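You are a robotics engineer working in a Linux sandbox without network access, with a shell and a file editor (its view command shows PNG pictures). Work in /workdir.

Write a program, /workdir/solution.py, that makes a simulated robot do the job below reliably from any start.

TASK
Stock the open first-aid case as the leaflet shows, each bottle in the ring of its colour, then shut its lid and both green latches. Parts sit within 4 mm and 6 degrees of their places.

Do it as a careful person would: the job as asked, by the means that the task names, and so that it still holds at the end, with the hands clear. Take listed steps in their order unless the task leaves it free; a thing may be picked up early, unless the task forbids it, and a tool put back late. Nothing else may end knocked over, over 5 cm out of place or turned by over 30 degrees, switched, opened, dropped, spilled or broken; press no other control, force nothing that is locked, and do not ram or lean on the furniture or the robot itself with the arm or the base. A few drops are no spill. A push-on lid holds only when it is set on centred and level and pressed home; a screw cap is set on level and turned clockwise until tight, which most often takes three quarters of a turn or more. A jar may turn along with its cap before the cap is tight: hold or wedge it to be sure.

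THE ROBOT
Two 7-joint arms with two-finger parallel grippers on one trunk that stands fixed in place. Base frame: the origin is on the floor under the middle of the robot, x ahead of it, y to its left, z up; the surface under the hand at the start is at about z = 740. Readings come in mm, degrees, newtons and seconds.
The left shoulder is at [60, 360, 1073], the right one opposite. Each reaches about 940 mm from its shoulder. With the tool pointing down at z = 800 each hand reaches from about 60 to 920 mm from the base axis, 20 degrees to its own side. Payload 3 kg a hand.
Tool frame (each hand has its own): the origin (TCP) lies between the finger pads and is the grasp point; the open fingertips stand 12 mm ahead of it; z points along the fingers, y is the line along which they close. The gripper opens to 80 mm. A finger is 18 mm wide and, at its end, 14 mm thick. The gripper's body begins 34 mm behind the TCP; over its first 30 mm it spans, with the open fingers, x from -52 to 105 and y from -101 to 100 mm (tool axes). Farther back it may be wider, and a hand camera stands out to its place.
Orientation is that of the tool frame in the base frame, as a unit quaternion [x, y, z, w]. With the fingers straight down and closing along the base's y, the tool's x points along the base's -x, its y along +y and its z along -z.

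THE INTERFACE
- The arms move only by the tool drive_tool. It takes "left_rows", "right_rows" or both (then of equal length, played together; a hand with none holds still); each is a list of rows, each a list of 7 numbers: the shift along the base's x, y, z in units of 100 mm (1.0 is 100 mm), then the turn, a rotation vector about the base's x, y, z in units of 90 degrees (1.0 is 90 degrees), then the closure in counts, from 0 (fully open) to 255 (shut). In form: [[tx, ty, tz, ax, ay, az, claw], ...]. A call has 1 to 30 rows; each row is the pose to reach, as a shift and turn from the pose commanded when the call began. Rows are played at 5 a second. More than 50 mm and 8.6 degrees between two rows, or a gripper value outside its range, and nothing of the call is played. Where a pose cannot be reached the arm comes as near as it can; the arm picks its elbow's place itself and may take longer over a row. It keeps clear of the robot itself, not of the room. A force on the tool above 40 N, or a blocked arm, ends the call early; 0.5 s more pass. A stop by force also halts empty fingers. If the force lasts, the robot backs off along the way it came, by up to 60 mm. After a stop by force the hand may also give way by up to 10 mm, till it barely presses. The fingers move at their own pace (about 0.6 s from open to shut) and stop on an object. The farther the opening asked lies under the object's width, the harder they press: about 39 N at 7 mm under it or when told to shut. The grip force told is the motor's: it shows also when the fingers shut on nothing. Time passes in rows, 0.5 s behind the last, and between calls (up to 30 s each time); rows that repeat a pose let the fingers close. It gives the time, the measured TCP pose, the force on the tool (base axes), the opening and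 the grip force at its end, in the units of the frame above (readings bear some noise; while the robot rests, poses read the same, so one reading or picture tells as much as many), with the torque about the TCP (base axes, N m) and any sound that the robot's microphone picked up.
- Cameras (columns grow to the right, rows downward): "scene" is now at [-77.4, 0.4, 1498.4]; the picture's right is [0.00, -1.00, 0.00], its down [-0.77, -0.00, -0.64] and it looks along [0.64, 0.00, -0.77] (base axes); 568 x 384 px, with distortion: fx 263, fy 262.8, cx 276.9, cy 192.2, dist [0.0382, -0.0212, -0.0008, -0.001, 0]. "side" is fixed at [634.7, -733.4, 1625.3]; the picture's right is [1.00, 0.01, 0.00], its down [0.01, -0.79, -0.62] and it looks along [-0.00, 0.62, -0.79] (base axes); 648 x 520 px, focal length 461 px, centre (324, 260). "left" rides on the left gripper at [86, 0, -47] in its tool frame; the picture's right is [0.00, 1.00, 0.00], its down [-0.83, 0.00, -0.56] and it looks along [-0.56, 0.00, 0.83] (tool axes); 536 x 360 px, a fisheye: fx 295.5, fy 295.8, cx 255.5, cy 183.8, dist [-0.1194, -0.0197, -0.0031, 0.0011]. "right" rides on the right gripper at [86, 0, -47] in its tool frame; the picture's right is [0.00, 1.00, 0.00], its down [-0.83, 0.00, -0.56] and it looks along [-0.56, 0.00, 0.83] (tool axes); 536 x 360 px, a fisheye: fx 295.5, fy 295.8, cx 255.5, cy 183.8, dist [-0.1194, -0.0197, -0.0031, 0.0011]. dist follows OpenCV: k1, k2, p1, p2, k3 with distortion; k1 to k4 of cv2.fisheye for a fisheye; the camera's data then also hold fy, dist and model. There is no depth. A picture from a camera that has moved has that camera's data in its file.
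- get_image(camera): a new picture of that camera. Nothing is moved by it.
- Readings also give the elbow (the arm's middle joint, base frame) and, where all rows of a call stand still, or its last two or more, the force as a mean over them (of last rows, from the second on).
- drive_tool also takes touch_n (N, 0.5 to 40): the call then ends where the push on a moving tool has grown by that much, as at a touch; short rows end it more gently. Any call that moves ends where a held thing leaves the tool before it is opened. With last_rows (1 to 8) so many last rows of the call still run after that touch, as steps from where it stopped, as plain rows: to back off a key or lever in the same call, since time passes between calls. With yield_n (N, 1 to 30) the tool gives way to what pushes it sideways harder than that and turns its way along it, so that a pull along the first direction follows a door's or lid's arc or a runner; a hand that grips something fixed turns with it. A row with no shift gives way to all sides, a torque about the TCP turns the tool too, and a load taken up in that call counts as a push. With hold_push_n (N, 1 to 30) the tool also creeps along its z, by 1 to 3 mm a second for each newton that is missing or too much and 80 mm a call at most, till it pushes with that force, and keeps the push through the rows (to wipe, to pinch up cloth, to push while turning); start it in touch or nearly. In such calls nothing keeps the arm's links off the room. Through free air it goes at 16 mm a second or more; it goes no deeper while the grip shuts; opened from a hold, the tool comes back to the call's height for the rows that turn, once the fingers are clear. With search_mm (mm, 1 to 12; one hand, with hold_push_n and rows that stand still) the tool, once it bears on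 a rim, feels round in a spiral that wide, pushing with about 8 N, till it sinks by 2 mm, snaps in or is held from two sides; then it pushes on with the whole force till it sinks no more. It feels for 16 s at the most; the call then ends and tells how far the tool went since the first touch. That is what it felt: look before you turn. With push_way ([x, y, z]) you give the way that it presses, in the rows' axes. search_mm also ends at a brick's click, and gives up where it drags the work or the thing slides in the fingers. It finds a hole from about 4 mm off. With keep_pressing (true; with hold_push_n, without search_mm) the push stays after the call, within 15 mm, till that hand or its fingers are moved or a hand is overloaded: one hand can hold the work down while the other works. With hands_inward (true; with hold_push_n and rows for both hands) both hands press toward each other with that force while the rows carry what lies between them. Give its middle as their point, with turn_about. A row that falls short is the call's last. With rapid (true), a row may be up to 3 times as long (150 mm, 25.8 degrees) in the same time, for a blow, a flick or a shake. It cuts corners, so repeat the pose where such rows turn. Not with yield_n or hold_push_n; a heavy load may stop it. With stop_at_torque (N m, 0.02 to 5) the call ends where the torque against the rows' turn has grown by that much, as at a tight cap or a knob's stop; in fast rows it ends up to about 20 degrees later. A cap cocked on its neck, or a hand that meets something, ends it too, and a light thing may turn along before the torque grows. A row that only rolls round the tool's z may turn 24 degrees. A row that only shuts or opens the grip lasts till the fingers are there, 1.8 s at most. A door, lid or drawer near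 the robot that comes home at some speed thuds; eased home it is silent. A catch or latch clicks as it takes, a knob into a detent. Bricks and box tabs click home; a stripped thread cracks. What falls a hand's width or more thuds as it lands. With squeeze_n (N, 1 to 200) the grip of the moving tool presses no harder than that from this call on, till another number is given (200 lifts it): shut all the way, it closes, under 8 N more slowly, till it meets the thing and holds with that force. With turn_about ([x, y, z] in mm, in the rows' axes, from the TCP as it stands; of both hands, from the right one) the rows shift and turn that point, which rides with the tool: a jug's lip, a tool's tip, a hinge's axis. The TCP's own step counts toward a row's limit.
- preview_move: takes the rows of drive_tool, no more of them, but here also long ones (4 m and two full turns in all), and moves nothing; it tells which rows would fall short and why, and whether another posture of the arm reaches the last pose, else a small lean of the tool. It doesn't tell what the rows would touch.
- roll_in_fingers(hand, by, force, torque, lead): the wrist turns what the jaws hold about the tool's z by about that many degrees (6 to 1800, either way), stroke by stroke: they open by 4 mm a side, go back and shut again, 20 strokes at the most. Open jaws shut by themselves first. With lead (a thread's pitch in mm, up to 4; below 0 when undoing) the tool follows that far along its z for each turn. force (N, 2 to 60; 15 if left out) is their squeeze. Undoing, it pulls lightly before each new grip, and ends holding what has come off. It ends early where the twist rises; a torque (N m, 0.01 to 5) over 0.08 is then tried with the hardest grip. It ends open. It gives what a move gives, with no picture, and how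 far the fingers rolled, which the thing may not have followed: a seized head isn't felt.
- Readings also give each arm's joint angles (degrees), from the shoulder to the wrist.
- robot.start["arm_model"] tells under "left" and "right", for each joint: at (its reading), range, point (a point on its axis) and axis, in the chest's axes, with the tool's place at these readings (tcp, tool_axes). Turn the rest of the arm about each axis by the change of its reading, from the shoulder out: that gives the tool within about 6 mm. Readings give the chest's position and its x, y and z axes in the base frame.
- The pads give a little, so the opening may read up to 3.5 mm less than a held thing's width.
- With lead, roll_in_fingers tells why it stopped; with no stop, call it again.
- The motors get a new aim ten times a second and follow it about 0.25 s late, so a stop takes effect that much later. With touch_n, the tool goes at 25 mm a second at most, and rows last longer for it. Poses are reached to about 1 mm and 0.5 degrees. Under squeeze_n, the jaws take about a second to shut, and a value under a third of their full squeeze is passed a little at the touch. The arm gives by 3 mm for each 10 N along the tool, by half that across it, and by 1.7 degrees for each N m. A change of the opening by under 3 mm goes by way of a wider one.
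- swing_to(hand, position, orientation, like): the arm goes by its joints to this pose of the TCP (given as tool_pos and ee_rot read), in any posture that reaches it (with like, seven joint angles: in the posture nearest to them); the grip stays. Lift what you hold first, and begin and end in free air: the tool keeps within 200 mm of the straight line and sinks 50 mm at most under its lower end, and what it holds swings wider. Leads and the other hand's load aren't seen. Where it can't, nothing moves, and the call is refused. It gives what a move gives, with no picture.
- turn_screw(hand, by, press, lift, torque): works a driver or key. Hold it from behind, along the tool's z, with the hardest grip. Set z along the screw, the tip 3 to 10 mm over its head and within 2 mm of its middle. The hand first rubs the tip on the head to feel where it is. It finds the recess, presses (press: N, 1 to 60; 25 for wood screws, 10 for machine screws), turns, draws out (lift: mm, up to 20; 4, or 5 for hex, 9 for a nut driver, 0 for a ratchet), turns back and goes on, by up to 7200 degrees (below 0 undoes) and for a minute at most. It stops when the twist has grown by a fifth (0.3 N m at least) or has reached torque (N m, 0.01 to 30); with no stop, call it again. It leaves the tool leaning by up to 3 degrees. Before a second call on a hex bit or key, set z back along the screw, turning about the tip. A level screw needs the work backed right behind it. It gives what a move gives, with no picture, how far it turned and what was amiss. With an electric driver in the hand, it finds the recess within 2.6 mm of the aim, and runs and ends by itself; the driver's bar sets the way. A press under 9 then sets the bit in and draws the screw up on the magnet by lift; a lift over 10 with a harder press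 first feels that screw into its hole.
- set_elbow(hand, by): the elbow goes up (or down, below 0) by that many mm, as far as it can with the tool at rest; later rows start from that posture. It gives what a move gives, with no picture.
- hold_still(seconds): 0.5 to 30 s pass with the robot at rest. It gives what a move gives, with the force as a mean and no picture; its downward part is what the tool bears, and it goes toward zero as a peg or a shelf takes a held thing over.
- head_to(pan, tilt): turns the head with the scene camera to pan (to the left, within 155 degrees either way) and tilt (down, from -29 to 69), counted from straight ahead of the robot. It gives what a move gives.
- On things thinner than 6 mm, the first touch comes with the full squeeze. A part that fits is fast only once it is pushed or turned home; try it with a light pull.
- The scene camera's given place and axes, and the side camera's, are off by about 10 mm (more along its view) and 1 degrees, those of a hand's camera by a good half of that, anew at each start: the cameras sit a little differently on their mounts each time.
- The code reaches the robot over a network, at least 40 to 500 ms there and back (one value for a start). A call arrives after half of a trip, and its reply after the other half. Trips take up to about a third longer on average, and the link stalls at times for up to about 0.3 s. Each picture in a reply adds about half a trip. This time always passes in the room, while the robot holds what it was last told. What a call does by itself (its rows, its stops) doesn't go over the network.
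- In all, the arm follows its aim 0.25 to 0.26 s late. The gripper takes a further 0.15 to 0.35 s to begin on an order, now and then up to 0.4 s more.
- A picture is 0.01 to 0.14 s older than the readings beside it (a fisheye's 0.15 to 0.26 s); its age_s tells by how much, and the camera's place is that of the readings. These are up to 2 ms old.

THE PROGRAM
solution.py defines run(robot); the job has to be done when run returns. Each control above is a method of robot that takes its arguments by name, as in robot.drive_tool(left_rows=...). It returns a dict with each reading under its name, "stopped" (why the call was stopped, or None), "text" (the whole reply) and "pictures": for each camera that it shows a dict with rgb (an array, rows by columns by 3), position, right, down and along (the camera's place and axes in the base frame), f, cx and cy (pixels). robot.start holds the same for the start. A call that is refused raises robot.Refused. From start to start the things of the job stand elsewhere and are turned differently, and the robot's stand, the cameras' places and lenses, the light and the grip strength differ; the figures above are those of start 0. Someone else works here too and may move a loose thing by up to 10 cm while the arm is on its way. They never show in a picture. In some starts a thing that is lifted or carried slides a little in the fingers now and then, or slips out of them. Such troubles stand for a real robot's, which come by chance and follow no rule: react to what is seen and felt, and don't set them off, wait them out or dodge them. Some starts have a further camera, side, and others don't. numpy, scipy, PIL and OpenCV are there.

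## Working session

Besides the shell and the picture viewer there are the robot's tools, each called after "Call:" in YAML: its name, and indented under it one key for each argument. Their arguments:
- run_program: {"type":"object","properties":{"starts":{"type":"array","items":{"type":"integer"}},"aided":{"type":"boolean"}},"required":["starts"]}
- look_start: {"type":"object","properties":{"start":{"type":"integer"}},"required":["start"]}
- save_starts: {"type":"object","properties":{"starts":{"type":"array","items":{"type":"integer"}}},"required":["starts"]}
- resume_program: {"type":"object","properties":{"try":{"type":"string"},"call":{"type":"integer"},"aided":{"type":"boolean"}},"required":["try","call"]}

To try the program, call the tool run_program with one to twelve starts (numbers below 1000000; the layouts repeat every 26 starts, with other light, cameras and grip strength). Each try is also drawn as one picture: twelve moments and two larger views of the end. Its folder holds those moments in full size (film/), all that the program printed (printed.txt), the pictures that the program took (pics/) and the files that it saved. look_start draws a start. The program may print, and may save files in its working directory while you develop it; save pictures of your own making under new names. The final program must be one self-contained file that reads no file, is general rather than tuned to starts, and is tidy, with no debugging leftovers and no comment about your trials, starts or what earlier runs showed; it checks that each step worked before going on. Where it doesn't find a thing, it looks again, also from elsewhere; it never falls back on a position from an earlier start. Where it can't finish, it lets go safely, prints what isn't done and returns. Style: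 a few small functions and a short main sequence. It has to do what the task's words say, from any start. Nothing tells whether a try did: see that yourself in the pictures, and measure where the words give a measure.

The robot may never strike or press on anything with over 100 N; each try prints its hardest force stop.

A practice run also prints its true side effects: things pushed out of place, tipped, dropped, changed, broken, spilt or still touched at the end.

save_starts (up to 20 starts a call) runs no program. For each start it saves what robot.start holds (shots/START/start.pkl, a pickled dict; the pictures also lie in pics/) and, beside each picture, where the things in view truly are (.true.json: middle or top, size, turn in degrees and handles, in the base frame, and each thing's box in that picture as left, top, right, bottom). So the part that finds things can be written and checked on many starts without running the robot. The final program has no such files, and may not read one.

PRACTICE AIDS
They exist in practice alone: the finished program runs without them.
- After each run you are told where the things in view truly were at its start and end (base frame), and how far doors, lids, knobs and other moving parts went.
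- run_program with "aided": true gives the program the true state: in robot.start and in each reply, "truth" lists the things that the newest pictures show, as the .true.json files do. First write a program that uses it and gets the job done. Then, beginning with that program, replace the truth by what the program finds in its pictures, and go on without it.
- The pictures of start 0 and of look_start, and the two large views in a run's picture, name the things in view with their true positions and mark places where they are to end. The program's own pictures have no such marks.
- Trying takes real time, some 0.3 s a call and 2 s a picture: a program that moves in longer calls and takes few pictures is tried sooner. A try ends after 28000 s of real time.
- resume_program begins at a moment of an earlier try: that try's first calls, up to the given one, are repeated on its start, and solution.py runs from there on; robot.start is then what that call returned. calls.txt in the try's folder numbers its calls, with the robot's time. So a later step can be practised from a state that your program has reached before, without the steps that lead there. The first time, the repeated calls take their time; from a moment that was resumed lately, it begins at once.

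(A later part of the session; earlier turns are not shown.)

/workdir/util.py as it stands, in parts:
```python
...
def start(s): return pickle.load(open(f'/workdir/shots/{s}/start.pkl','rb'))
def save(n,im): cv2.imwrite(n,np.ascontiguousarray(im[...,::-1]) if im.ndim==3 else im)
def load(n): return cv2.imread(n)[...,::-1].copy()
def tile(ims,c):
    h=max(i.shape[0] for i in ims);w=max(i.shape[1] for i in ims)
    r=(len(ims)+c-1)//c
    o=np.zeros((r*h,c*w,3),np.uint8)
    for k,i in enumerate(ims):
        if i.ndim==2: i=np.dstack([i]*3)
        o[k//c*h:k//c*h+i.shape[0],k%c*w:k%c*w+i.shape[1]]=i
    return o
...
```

View /workdir/v/a.png

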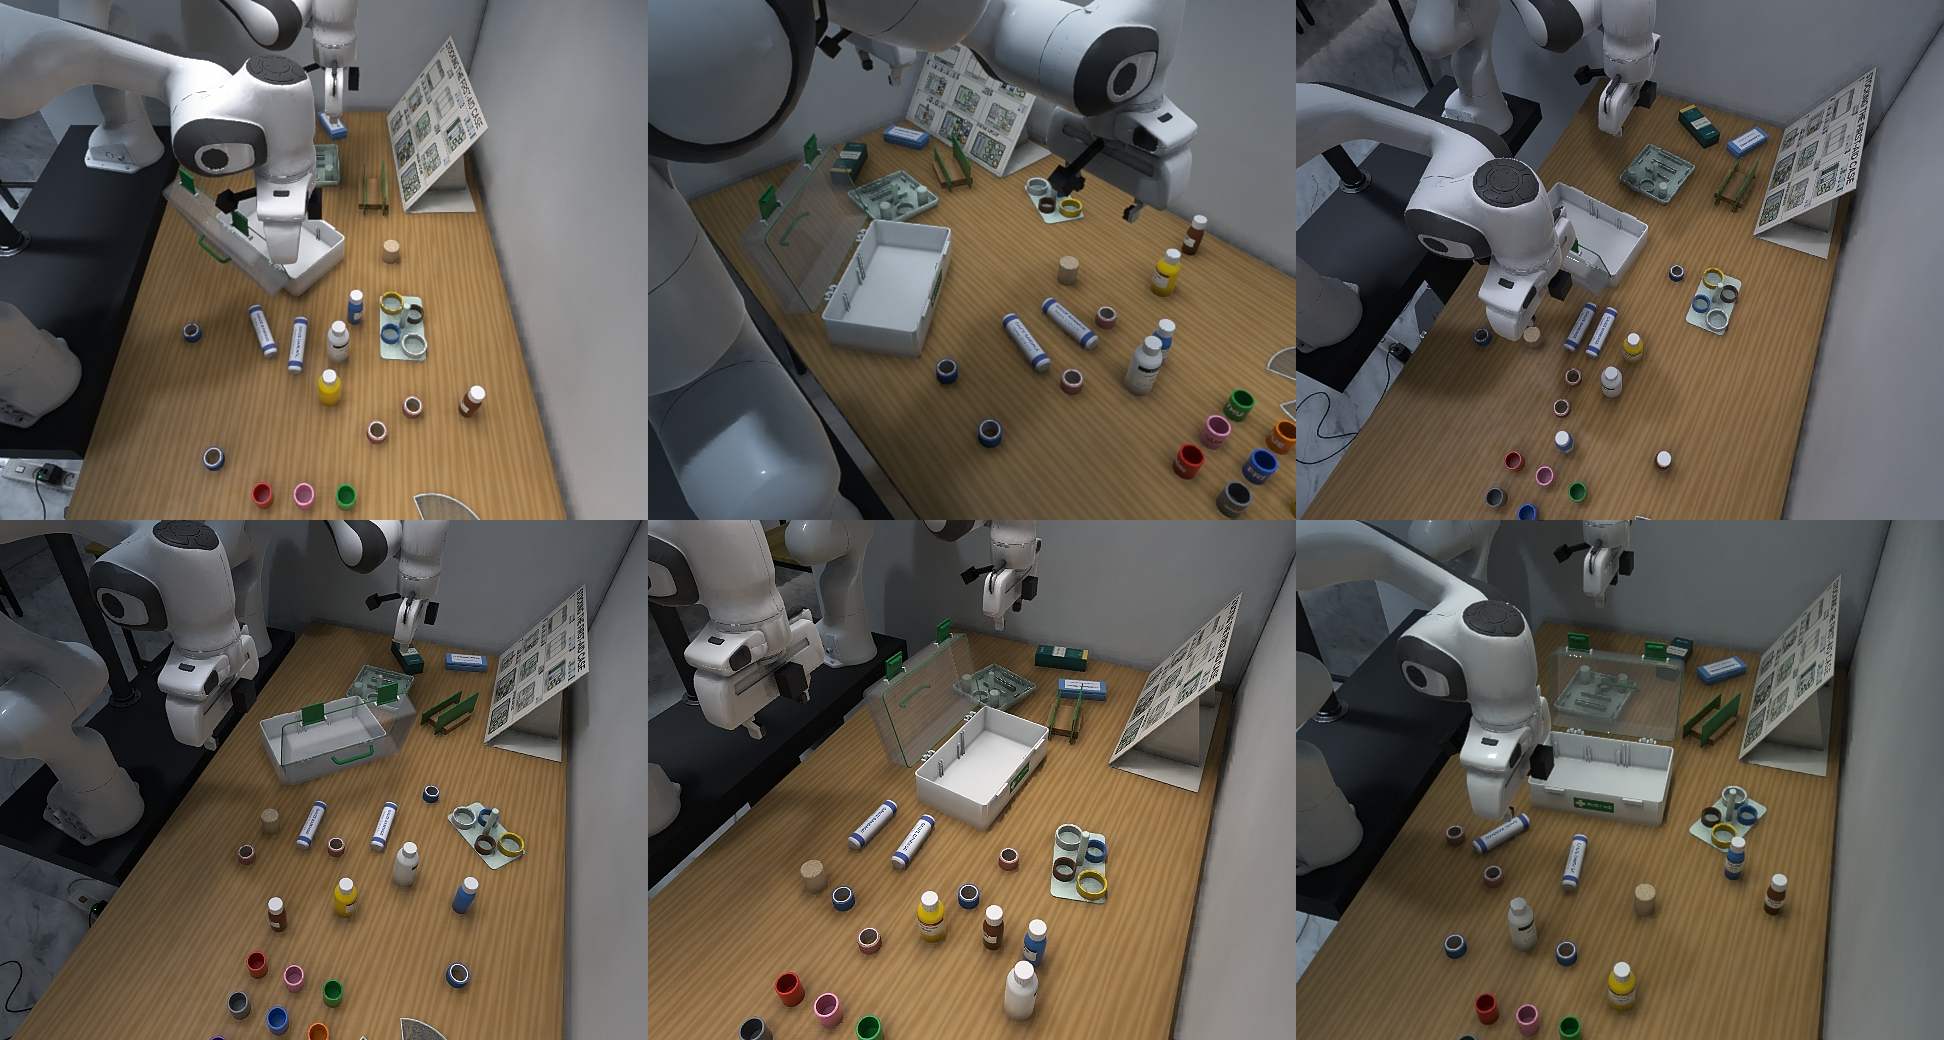

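View /workdir/v/b.png

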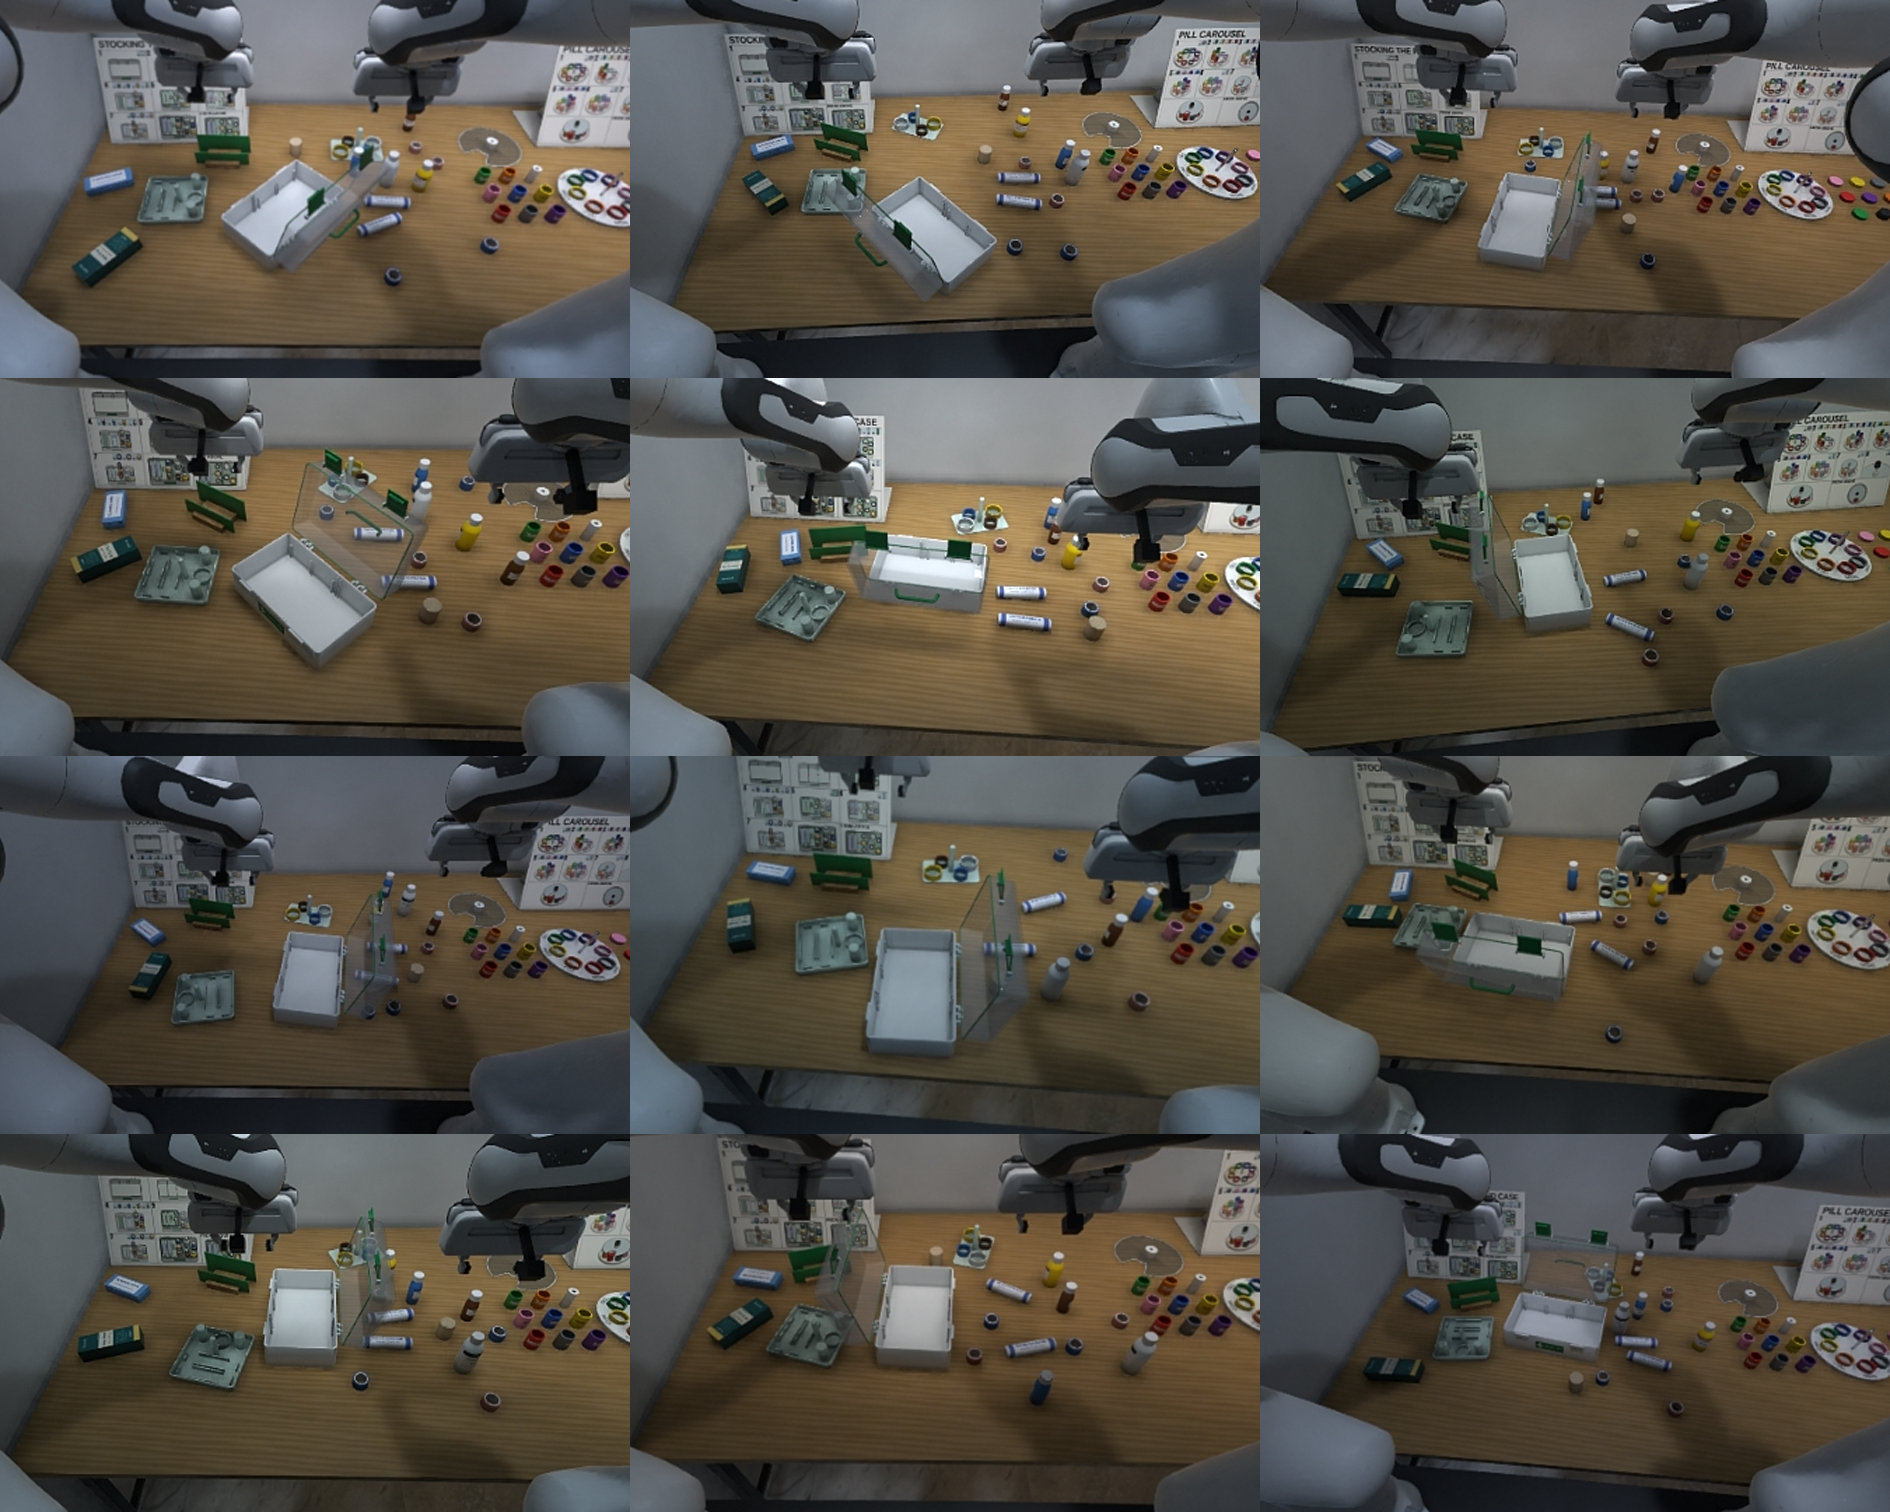

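```bash
cd /workdir; cat > base0.py <<'E'
import numpy as np, cv2, pickle
from scipy.spatial.transform import Rotation as Rot
CAM_P=np.array([86.,0,-47]); _a=np.arctan2(0.5622,0.827)
CAM_R=np.array([[0,1,0],[-np.cos(_a),0,-np.sin(_a)],[-np.sin(_a),0,np.cos(_a)]]).T
def axes(c): return np.array([c['right'],c['down'],c['along']],float)
def project(c,P):
    q=(np.asarray(P,float)-c['position'])@axes(c).T
    x,y,z=q[...,0],q[...,1],q[...,2]
    if c.get('model')=='fisheye':
        r=np.hypot(x,y)+1e-9; t=np.arctan2(r,z); k=c['dist']; t=np.minimum(t,1.35)
        d=t*(1+k[0]*t**2+k[1]*t**4+k[2]*t**6+k[3]*t**8); u=x/r*d; v=y/r*d
    else:
        u=x/z; v=y/z
        if c.get('dist') is not None:
            k1,k2,p1,p2,k3=c['dist']; r2=u*u+v*v; s=1+k1*r2+k2*r2**2+k3*r2**3
            u,v=u*s+2*p1*u*v+p2*(r2+2*u*u), v*s+p1*(r2+2*v*v)+2*p2*u*v
    return np.stack([c['f']*u+c['cx'],c.get('fy',c['f'])*v+c['cy']],-1)
def ray(c,px):
    px=np.asarray(px,float).reshape(-1,1,2)
    K=np.array([[c['f'],0,c['cx']],[0,c.get('fy',c['f']),c['cy']],[0,0,1]])
    if c.get('model')=='fisheye': n=cv2.fisheye.undistortPoints(px,K,np.array(c['dist'],float))
    else: n=cv2.undistortPoints(px,K,np.array(c['dist'],float) if c.get('dist') is not None else None)
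    d=np.c_[n.reshape(-1,2),np.ones(len(n))]@axes(c)
    return d/np.linalg.norm(d,axis=1,keepdims=True)
def onz(c,px,z):
    d=ray(c,px); p=np.array(c['position']); return p+d*((z-p[2])/d[:,2])[:,None]
def tri(obs):
    A=np.zeros((3,3));b=np.zeros(3)
    for c,px in obs:
        d=ray(c,px)[0];M=np.eye(3)-np.outer(d,d);A+=M;b+=M@np.array(c['position'])
    return np.linalg.solve(A,b)
def Rz(a): return Rot.from_euler('z',a,degrees=True).as_matrix()
def Ry(a): return Rot.from_euler('y',a,degrees=True).as_matrix()
def Rx(a): return Rot.from_euler('x',a,degrees=True).as_matrix()
DOWN=np.diag([-1.,1,-1])
def down(yaw=0,pitch=0): return Rz(yaw)@Ry(-pitch)@DOWN
class Arm:
    def __init__(s,robot,side):
        s.r=robot;s.side=side;s.read(robot.start);s.cp=s.p.copy();s.cR=s.R.copy();s.g=0
    def read(s,o):
        s.o=o;s.p=np.array(o[s.side+'_tool_pos'],float);s.R=Rot.from_quat(o[s.side+'_ee_rot']).as_matrix()
        s.f=np.array(o[s.side+'_ft_force']);s.w=o[s.side+'_gripper_width'];s.q=o[s.side+'_joint angles']
    def go(s,p=None,R=None,g=None,step=40,dang=8,hold=0,**kw):
        p=s.cp if p is None else np.array(p,float);R=s.cR if R is None else R
        if g is not None:s.g=g
        while True:
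            d=p-s.cp;rv=Rot.from_matrix(R@s.cR.T).as_rotvec(degrees=True)
            n=max(1,int(np.ceil(max(np.linalg.norm(d)/step,np.linalg.norm(rv)/dang))))
            m=min(n,30-hold)
            rows=[[*(d*k/n/100),*(rv*k/n/90),s.g] for k in range(1,m+1)]
            rows+=[rows[-1]]*hold
            o=s.r.drive_tool(**{s.side+'_rows':[[float(v) for v in r] for r in rows]},**kw);s.read(o)
            if o['stopped']:
                print('STOP',o['stopped']);s.cp=s.p.copy();s.cR=s.R.copy();return o
            s.cp=s.cp+d*m/n;s.cR=Rot.from_rotvec(rv*m/n,degrees=True).as_matrix()@s.cR
            if m==n:return o
    def camgo(s,target,dist,yaw,elev):
        R=down(yaw,90-elev-np.degrees(_a)); al=R@CAM_R[:,2]
        return s.go(np.array(target)-al*dist-R@CAM_P,R)
E
python3 -c "
from base0 import *;from util import *
P=start(0)['pictures']
print(onz(P['side'],[(404,210),(387,119),(475,211)],740))
print(tri([(P['side'],(450,37)),(P['scene'],(136,76))]))
print(onz(P['side'],[(570,520),(470,150),(68,515),(300,110)],740))
"
cat base0.py > solution.py; cat >> solution.py <<'E'
def run(robot):
    L=Arm(robot,'left')
    o=L.go(L.p+[-50,100,30]); print(o['text']); print(o.keys(), list(o['pictures']))
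    print(robot.start.get('truth'))
    o=robot.get_image(camera='left'); print(o['text'], list(o['pictures']))
    o=robot.preview_move(left_rows=[[5,0,0,0,0,0,0]]); print(o)
    o=robot.preview_move(left_rows=[[0,0,0,0,0,1.9,0]]); print(o)
    print([a for a in dir(robot) if not a.startswith('_')])
E
```

```text
[[ 842.45565392  131.01721905  740.        ]
 [ 828.71919426  536.14788877  740.        ]
 [1030.9621836   128.53000935  740.        ]]
[985.24256024 583.09380658 972.9430195 ]
[[1049.96793762 -595.71690485  740.        ]
 [1065.56267727  382.31430434  740.        ]
 [ 198.21565282 -593.67110015  740.        ]
 [ 547.80768893  583.56528391  740.        ]]
```

Call:
run_program:
  starts: [0]
  aided: true

```text
start 0: the program ran to its end; ended at 1 s after 4 calls; force stops 0; side effects: none; picture: runs/004_start0/film.png
truly, at the start (base frame, mm): first-aid case middle [509.0, 0.0, 780.0], turned 138.0 degrees; low divider middle [721.0, 187.0, 767.0], turned -92.0 degrees; tall divider middle [771.0, 186.0, 780.0], turned -92.0 degrees; chest syrup carton middle [387.0, 412.0, 760.0], turned 52.0 degrees; blue wipes pack middle [632.0, 489.0, 754.0], turned -157.0 degrees; spirit bottle middle [651.0, -289.0, 798.0], turned 60.0 degrees; lotion bottle middle [634.0, -381.0, 789.0], turned -168.0 degrees; saline bottle middle [688.0, -203.0, 788.0], turned 80.0 degrees; iodine bottle middle [900.0, -403.0, 784.0], turned -116.0 degrees; bottle carrier middle [791.0, -221.0, 784.0], turned 178.0 degrees; sleeved gauze bandage middle [490.0, -244.0, 754.0], turned -157.0 degrees; sleeved gauze bandage middle [568.0, -275.0, 754.0], turned 176.0 degrees; pink strapping roll middle [794.0, -404.0, 752.0], turned -74.0 degrees;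 pink strapping roll middle [724.0, -452.0, 752.0], turned -52.0 degrees; blue strapping roll middle [430.0, -505.0, 752.0], turned 118.0 degrees; blue strapping roll middle [340.0, -251.0, 752.0], turned 149.0 degrees
truly, at the end (base frame, mm): first-aid case middle [509.0, 0.0, 780.0], turned 138.0 degrees; low divider middle [721.0, 187.0, 767.0], turned -92.0 degrees; tall divider middle [771.0, 186.0, 780.0], turned -92.0 degrees; chest syrup carton middle [387.0, 412.0, 760.0], turned 52.0 degrees; blue wipes pack middle [632.0, 489.0, 754.0], turned -157.0 degrees; spirit bottle middle [651.0, -289.0, 798.0], turned 60.0 degrees; lotion bottle middle [634.0, -381.0, 789.0], turned -168.0 degrees; saline bottle middle [688.0, -203.0, 788.0], turned 80.0 degrees; iodine bottle middle [900.0, -403.0, 784.0], turned -116.0 degrees; bottle carrier middle [791.0, -221.0, 784.0], turned 178.0 degrees; sleeved gauze bandage middle [490.0, -244.0, 754.0], turned -157.0 degrees; sleeved gauze bandage middle [568.0, -275.0, 754.0], turned 176.0 degrees; pink strapping roll middle [794.0, -404.0, 752.0], turned -74.0 degrees; pink strapping roll middle [724.0, -452.0, 752.0], turned -52.0 degrees; blue strapping roll middle [430.0, -505.0, 752.0], turned 118.0 degrees; blue strapping roll middle [340.0, -251.0, 752.0], turned 149.0 degrees
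 shoulder); short by 0.0 mm and 13.0 degrees; another posture of the arm reaches the last pose)', 'truth': [{'name': 'first-aid case', 'centre': [509.0, 0.0, 780.0], 'size': [277.0, 182.0, 80.0], 'yaw': 138.0, 'tilt': 0, 'foot_top_z': [740.0, 820.0]}, {'name': 'low divider', 'centre': [721.0, 187.0, 767.0], 'size': [158.0, 3.0, 42.0], 'yaw': -92.0, 'tilt': 0, 'foot_top_z': [746.0, 788.0]}, {'name': 'tall divider', 'centre': [771.0, 186.0, 780.0], 'size': [158.0, 3.0, 68.0], 'yaw': -92.0, 'tilt': 0, 'foot_top_z': [746.0, 814.0]}, {'name': 'chest syrup carton', 'centre': [387.0, 412.0, 760.0], 'size': [52.0, 142.0, 40.0], 'yaw': 52.0, 'tilt': 0, 'foot_top_z': [740.0, 780.0]}, {'name': 'blue wipes pack', 'centre': [632.0, 489.0, 754.0], 'size': [52.0, 122.0, 29.0], 'yaw': -157.0, 'tilt': 0, 'foot_top_z': [740.0, 769.0]}, {'name': 'spirit bottle', 'centre': [651.0, -289.0, 798.0], 'size': [43.0, 43.0, 116.0], 'yaw': 60.0, 'tilt': 0, 'foot_top_z': [740.0, 856.0]}, {'name': 'lotion bottle', 'centre': [634.0, -381.0, 789.0], 'size': [43.0, 43.0, 98.0], 'yaw': -168.0, 'tilt': 0, 'foot_top_z': [740.0, 838.0]}, {'name': 'saline bottle', 'centre': [688.0, -203.0, 788.0], 'size': [33.0, 33.0, 96.0], 'yaw': 80.0, 'tilt': 0, 'foot_top_z': [740.0, 836.0]}, {'name': 'iodine bottle', 'centre': [900.0, -403.0, 784.0], 'size': [33.0, 33.0, 88.0], 'yaw': -116.0, 'tilt': 0, 'foot_top_z': [740.0, 828.0]}, {'name': 'bottle carrier', 'centre': [791.0, -221.0, 784.0], 'size': [94.0, 158.0, 88.0], 'yaw': 178.0, 'tilt': 0, 'foot_top_z': [740.0, 828.0]}, {'name': 'sleeved gauze bandage', 'centre': [490.0, -244.0, 754.0], 'size': [28.0, 28.0, 122.0], 'yaw': -157.0, 'tilt': 90, 'foot_top_z': [739.0, 769.0]}, {'name': 'sleeved gauze bandage', 'centre': [568.0, -275.0, 754.0], 'size': [28.0, 28.0, 122.0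], 'yaw': 176.0, 'tilt': 90, 'foot_top_z': [739.0, 769.0]}, {'name': 'pink strapping roll', 'centre': [794.0, -404.0, 752.0], 'size': [36.0, 36.0, 25.0], 'yaw': -74.0, 'tilt': 0, 'foot_top_z': [740.0, 765.0]}, {'name': 'pink strapping roll', 'centre': [724.0, -452.0, 752.0], 'size': [36.0, 36.0, 25.0], 'yaw': -52.0, 'tilt': 0, 'foot_top_z': [740.0, 765.0]}, {'name': 'blue strapping roll', 'centre': [430.0, -505.0, 752.0], 'size': [36.0, 36.0, 25.0], 'yaw': 118.0, 'tilt': 0, 'foot_top_z': [740.0, 765.0]}, {'name': 'blue strapping roll', 'centre': [340.0, -251.0, 752.0], 'size': [36.0, 36.0, 25.0], 'yaw': 149.0, 'tilt': 0, 'foot_top_z': [740.0, 765.0]}], 'pictures': {}}
['Refused', 'start']
```

```bash
cd /workdir; ls runs/004_start0 runs/004_start0/pics; cut -c1-600 runs/004_start0/printed.txt | grep -v "^\[{" | head -40; cat runs/004_start0/calls.txt
cat base0.py > solution.py; cat >> solution.py <<'E'
def run(robot):
    L=Arm(robot,'left')
    pics=[]
    L.go([560,340,1080])
    L.camgo([905,345,865],330,0,35); pics.append(robot.get_image(camera='left')['pictures']['left'])
    for t in (0.78,0.48,0.18):
        for y in (205,345,485):
            o=L.camgo([835+150*t,y,740+255*t],150,0,38)
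            robot.hold_still(seconds=0.5)
            pics.append(robot.get_image(camera='left')['pictures']['left'])
    pickle.dump(pics,open('pics.pkl','wb'))
E
```

```text
runs/004_start0:
calls.txt
film
film.png
pics
printed.txt
solution.py

runs/004_start0/pics:
000_left.json
000_left.png
000_right.json
000_right.png
000_scene.json
000_scene.png
000_side.json
000_side.png
002_left.json
002_left.png
time_s: 1.2
left_tool_pos: [586.5, 271.6, 1061.5]
left_ee_rot: [0.0, 1.0, -0.001, 0.001]
left_ft_force: [0.4, -0.5, 0.4]
left_ft_torque: [0.0, 0.03, 0.0]
left_gripper_width: 79.7
left_finger_force: 0.1
left_joint angles: [6.6, -1.9, 2.9, 122.3, 0.3, 59.5, 9.3]
left_elbow: [129.1, 347.8, 1393.9]
right_tool_pos: [567.9, -232.1, 1059.9]
right_ee_rot: [0.0, 1.0, 0.0, 0.0]
right_ft_force: [0.1, 0.0, -0.8]
right_ft_torque: [0.01, 0.01, 0.05]
right_gripper_width: 80.1
right_finger_force: 0.1
right_joint angles: [9.2, -3.4, 4.9, 124.3, 0.3, 59.2, 13.9]
right_elbow: [120.6, -343.7, 1393.8]
left joints allow a turn about the tool's z of: [210.0, -110.0]
chest position: [0.2, 0.0, 1072.9]
chest axes: [[1.0, 0.0001, -0.0002], [-0.0001, 1.0, 0.0001], [0.0002, -0.0001, 1.0]]
head pan, tilt: [0.3, 50.1]
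dict_keys(['stopped', 'text', 'time_s', 'left_tool_pos', 'left_ee_rot', 'left_ft_force', 'left_ft_torque', 'left_gripper_width', 'left_finger_force', 'left_joint angles', 'left_elbow', 'right_tool_pos', 'right_ee_rot', 'right_ft_force', 'right_ft_torque', 'right_gripper_width', 'right_finger_force', 'right_joint angles', 'right_elbow', "left joints allow a turn about the tool's z of", 'chest position', 'chest axes', 'head pan, tilt', 'truth', 'pictures']) []
taken ['left']
{'stopped': None, 'text': 'left hand would fall short: row 1 (row 1: the arm is stretched; short by 250.0 mm and 0.0 degrees; no clear posture reaches the last pose from here)', 'left hand would fall short': 'row 1 (row 1: the arm is stretched; short by 250.0 mm and 0.0 degrees; no clear posture reaches the last pose from here)', 'truth': [{'name': 'first-aid case', 'centre': [509.0, 0.0, 780.0], 'size': [277.0, 182.0, 80.0], 'yaw': 138.0, 'tilt': 0, 'foot_top_z': [740.0, 820.0]}, {'name': 'low divider', 'centre': [721.0, 187.0, 767.0], 'size': [158.0, 3.0, 42.0], 'yaw': -92.0, 'tilt': 0, 'foo
{'stopped': None, 'text': 'left hand would fall short: row 1 (row 1: joint 2, 7 at its end (1 is at the shoulder); short by 0.0 mm and 13.0 degrees; another posture of the arm reaches the last pose)', 'left hand would fall short': 'row 1 (row 1: joint 2, 7 at its end (1 is at the shoulder); short by 0.0 mm and 13.0 degrees; another posture of the arm reaches the last pose)', 'truth': [{'name': 'first-aid case', 'centre': [509.0, 0.0, 780.0], 'size': [277.0, 182.0, 80.0], 'yaw': 138.0, 'tilt': 0, 'foot_top_z': [740.0, 820.0]}, {'name': 'low divider', 'centre': [721.0, 187.0, 767.0], 'size': [15
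['Refused', 'start']
1 1.2 s drive_tool
2 1.2 s get_image
3 1.3 s preview_move
4 1.3 s preview_move
```

Call:
run_program:
  starts: [4]

```text
start 4: the program ran to its end; ended at 31 s after 30 calls; force stops 0; side effects: none; picture: runs/005_start4/film.png
truly, at the start (base frame, mm): first-aid case middle [629.0, 44.0, 780.0], turned 84.0 degrees; low divider middle [703.0, 298.0, 767.0], turned -81.0 degrees; tall divider middle [752.0, 306.0, 780.0], turned -81.0 degrees; chest syrup carton middle [630.0, 566.0, 760.0], turned 102.0 degrees; blue wipes pack middle [727.0, 443.0, 754.0], turned 108.0 degrees; spirit bottle middle [883.0, -384.0, 798.0], turned 156.0 degrees; lotion bottle middle [711.0, -332.0, 789.0], turned 4.0 degrees; saline bottle middle [875.0, -306.0, 788.0], turned -58.0 degrees; iodine bottle middle [807.0, -306.0, 784.0], turned -46.0 degrees; bottle carrier middle [887.0, -97.0, 784.0], turned 15.0 degrees; sleeved gauze bandage middle [499.0, -186.0, 754.0], turned 174.0 degrees; sleeved gauze bandage middle [591.0, -189.0, 754.0], turned -179.0 degrees; pink strapping roll middle [769.0, -150.0, 752.0], turned 134.0 degrees; pink strapping roll middle [632.0, -396.0, 752.0], turned -172.0 degrees; blue strapping roll middle [547.0, -350.0, 752.0], turned -150.0 degrees; blue strapping roll middle [738.0, -253.0, 752.0], turned 162.0 degrees
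truly, at the end (base frame, mm): first-aid case middle [629.0, 44.0, 780.0], turned 84.0 degrees; low divider middle [703.0, 298.0, 767.0], turned -81.0 degrees; tall divider middle [752.0, 306.0, 780.0], turned -81.0 degrees; chest syrup carton middle [630.0, 566.0, 760.0], turned 102.0 degrees; blue wipes pack middle [727.0, 443.0, 754.0], turned 108.0 degrees; spirit bottle middle [883.0, -384.0, 798.0], turned 156.0 degrees; lotion bottle middle [711.0, -332.0, 789.0], turned 4.0 degrees; saline bottle middle [875.0, -306.0, 788.0], turned -58.0 degrees; iodine bottle middle [807.0, -306.0, 784.0], turned -46.0 degrees; bottle carrier middle [887.0, -97.0, 784.0], turned 15.0 degrees; sleeved gauze bandage middle [499.0, -186.0, 754.0], turned 174.0 degrees; sleeved gauze bandage middle [591.0, -189.0, 754.0], turned -179.0 degrees; pink strapping roll middle [769.0, -150.0, 752.0], turned 134.0 degrees; pink strapping roll middle [632.0, -396.0, 752.0], turned -172.0 degrees; blue strapping roll middle [547.0, -350.0, 752.0], turned -150.0 degrees; blue strapping roll middle [738.0, -253.0, 752.0], turned 162.0 degrees
```

```bash
cd /workdir; python3 -c "
from base0 import *;from util import *
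P=pickle.load(open('runs/005_start4/pics.pkl','rb'))
save('v/a.png',up(P[0]['rgb'][::-1,::-1],2.5))
save('v/b.png',tile([up(p['rgb'][::-1,::-1][40:,60:500],1.5) for p in [P[i] for i in (3,2,1,6,5,4,9,8,7)]],3))
"
```

```text
(no output)
```

View /workdir/v/a.png

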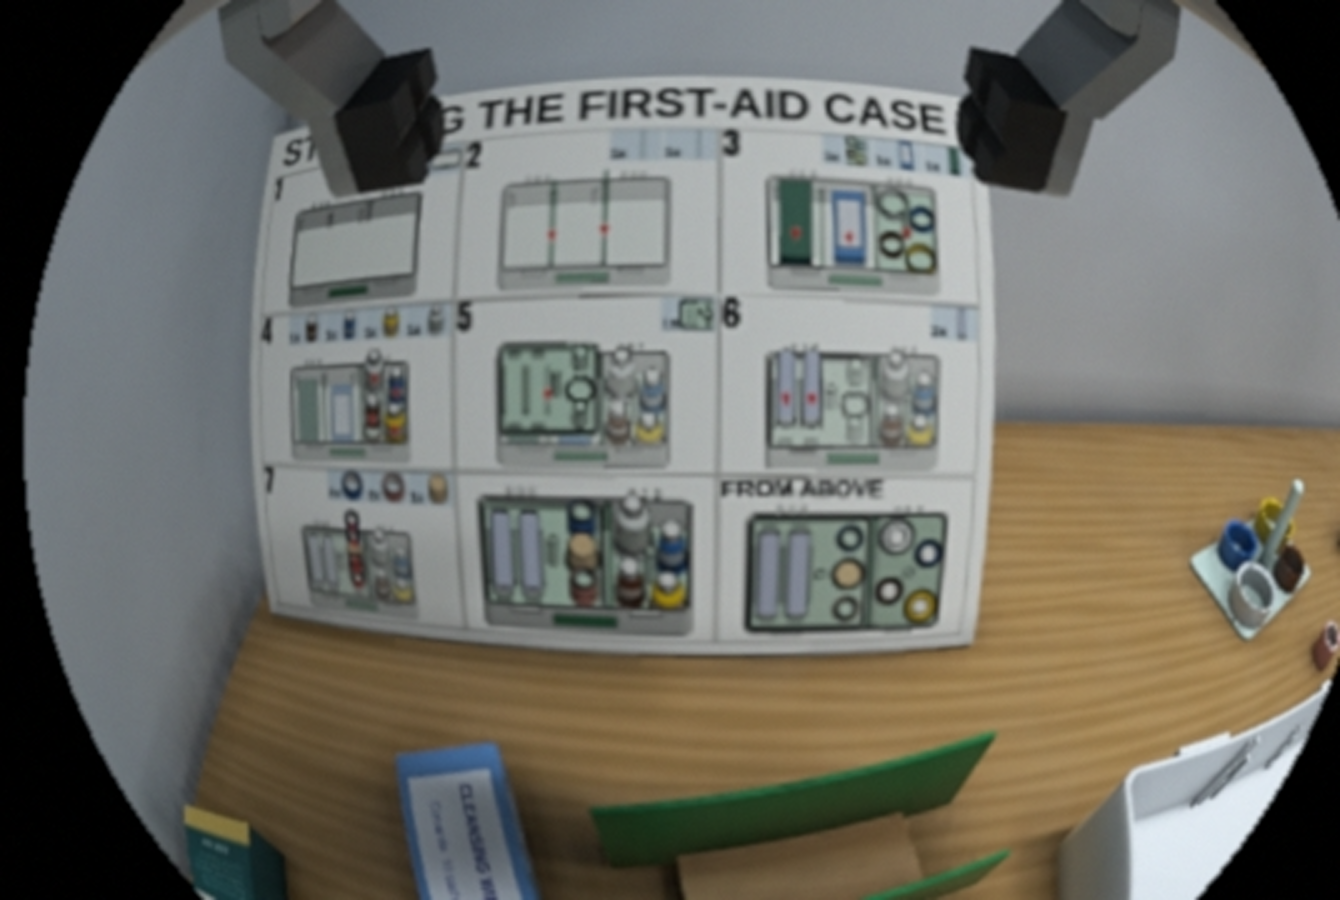

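View /workdir/v/b.png

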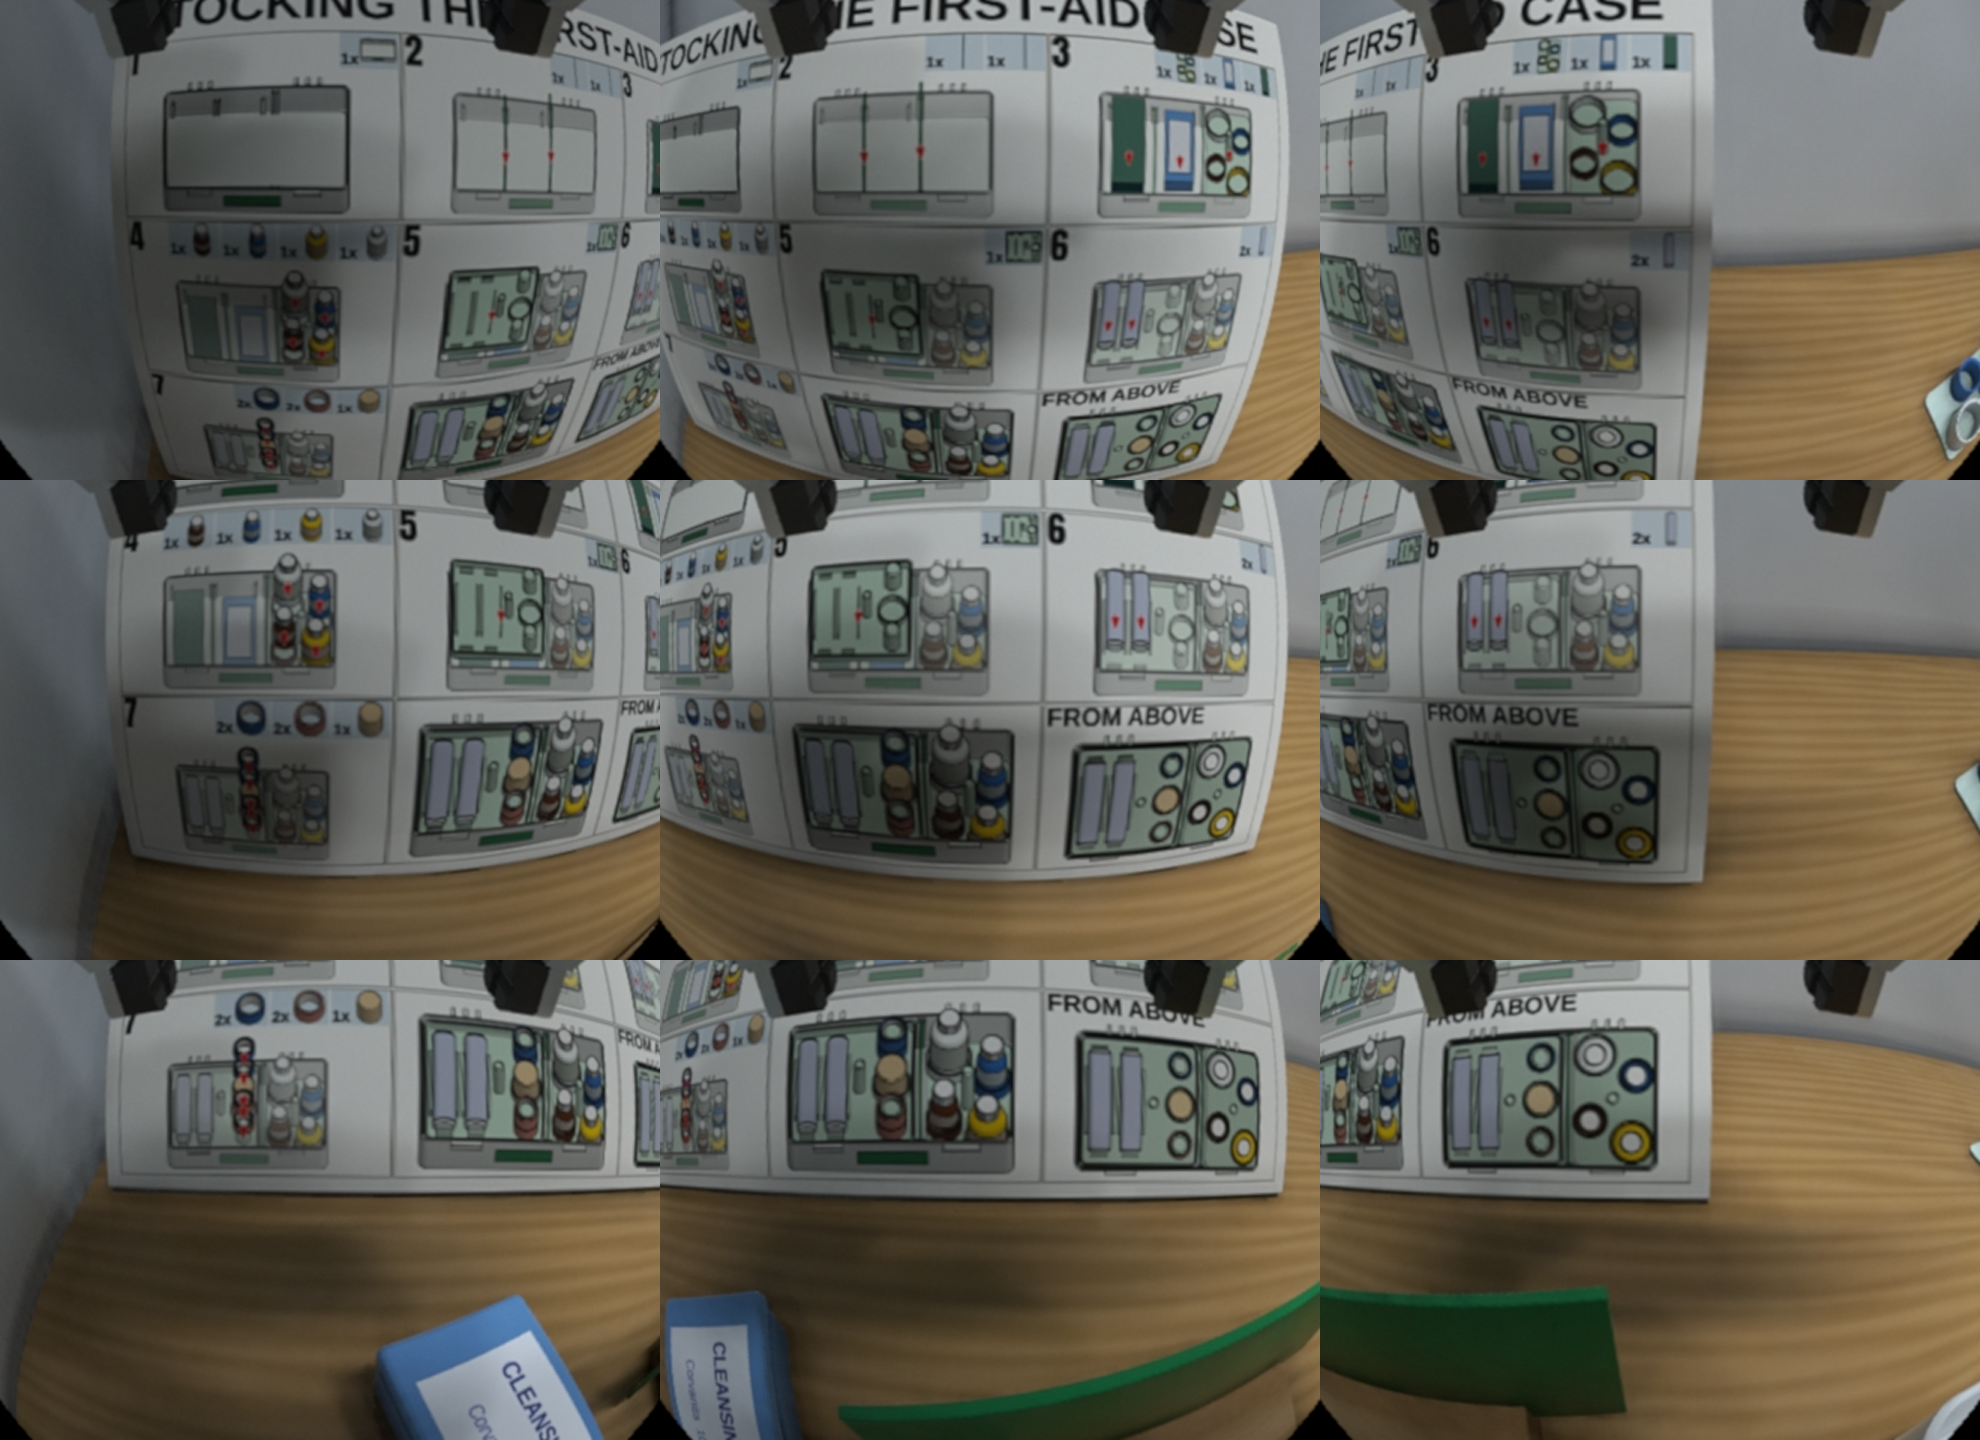

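```bash
cd /workdir; python3 -c "
from base0 import *;from util import *
A=[];ims=[]
for s in list(range(30)):
    S=start(s)
    r=[]
    for h in ('left','right'):
        c=S['pictures'][h]; R=Rot.from_quat(S[h+'_ee_rot']).as_matrix()
        A.append(np.r_[R.T@(np.array(c['position'])-S[h+'_tool_pos']),R.T@c['along']])
        g=cv2.cvtColor(c['rgb'],cv2.COLOR_RGB2GRAY).astype(np.float32)[20:250,100:400]
        a=np.abs(cv2.Laplacian(cv2.GaussianBlur(g,(0,0),.6),-1));b=np.abs(cv2.Laplacian(cv2.GaussianBlur(g,(0,0),1.8),-1))
        r+=[round(float(np.percentile(a,99)/np.percentile(b,99)),1),int(g.mean())]
    print(s,r,end=' | ')
A=np.array(A);print(A.mean(0),A.std(0))
save('v/a.png',tile([start(s)['pictures'][h]['rgb'] for s in (11,16,17,21,6,7) for h in ('left','right')],4))
"
```

```text
0 [3.8, 93, 3.8, 117] | 1 [4.1, 95, 2.6, 108] | 2 [4.1, 95, 3.6, 103] | 3 [3.4, 83, 3.3, 89] | 4 [3.3, 99, 3.1, 103] | 5 [3.9, 79, 3.9, 84] | 6 [5.0, 80, 2.7, 67] | 7 [5.0, 91, 4.0, 72] | 8 [4.0, 98, 4.1, 81] | 9 [3.1, 125, 4.3, 72] | 10 [3.9, 89, 3.1, 94] | 11 [4.0, 87, 3.9, 81] | 12 [5.0, 118, 3.8, 104] | 13 [3.6, 97, 3.1, 92] | 14 [2.8, 84, 2.6, 84] | 15 [4.2, 135, 3.4, 119] | 16 [4.1, 94, 4.0, 80] | 17 [3.0, 99, 3.8, 77] | 18 [3.8, 88, 2.9, 100] | 19 [4.7, 110, 2.8, 84] | 20 [3.4, 87, 4.2, 98] | 21 [4.4, 100, 3.9, 88] | 22 [4.1, 86, 3.6, 92] | 23 [3.5, 102, 3.2, 115] | 24 [2.6, 99, 2.9, 102] | 25 [4.1, 63, 2.8, 70] | 26 [3.0, 102, 3.1, 107] | 27 [4.1, 84, 2.5, 110] | 28 [4.2, 115, 2.5, 113] | 29 [3.8, 74, 3.0, 87] | [ 8.57916672e+01 -8.28466672e-02 -4.72466667e+01 -5.62236668e-01
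  1.75383335e-04  8.26973333e-01] [4.60901480e-01 4.46527312e-01 3.80555150e-01 6.66573575e-04
 8.96362745e-04 4.49765371e-04]
```

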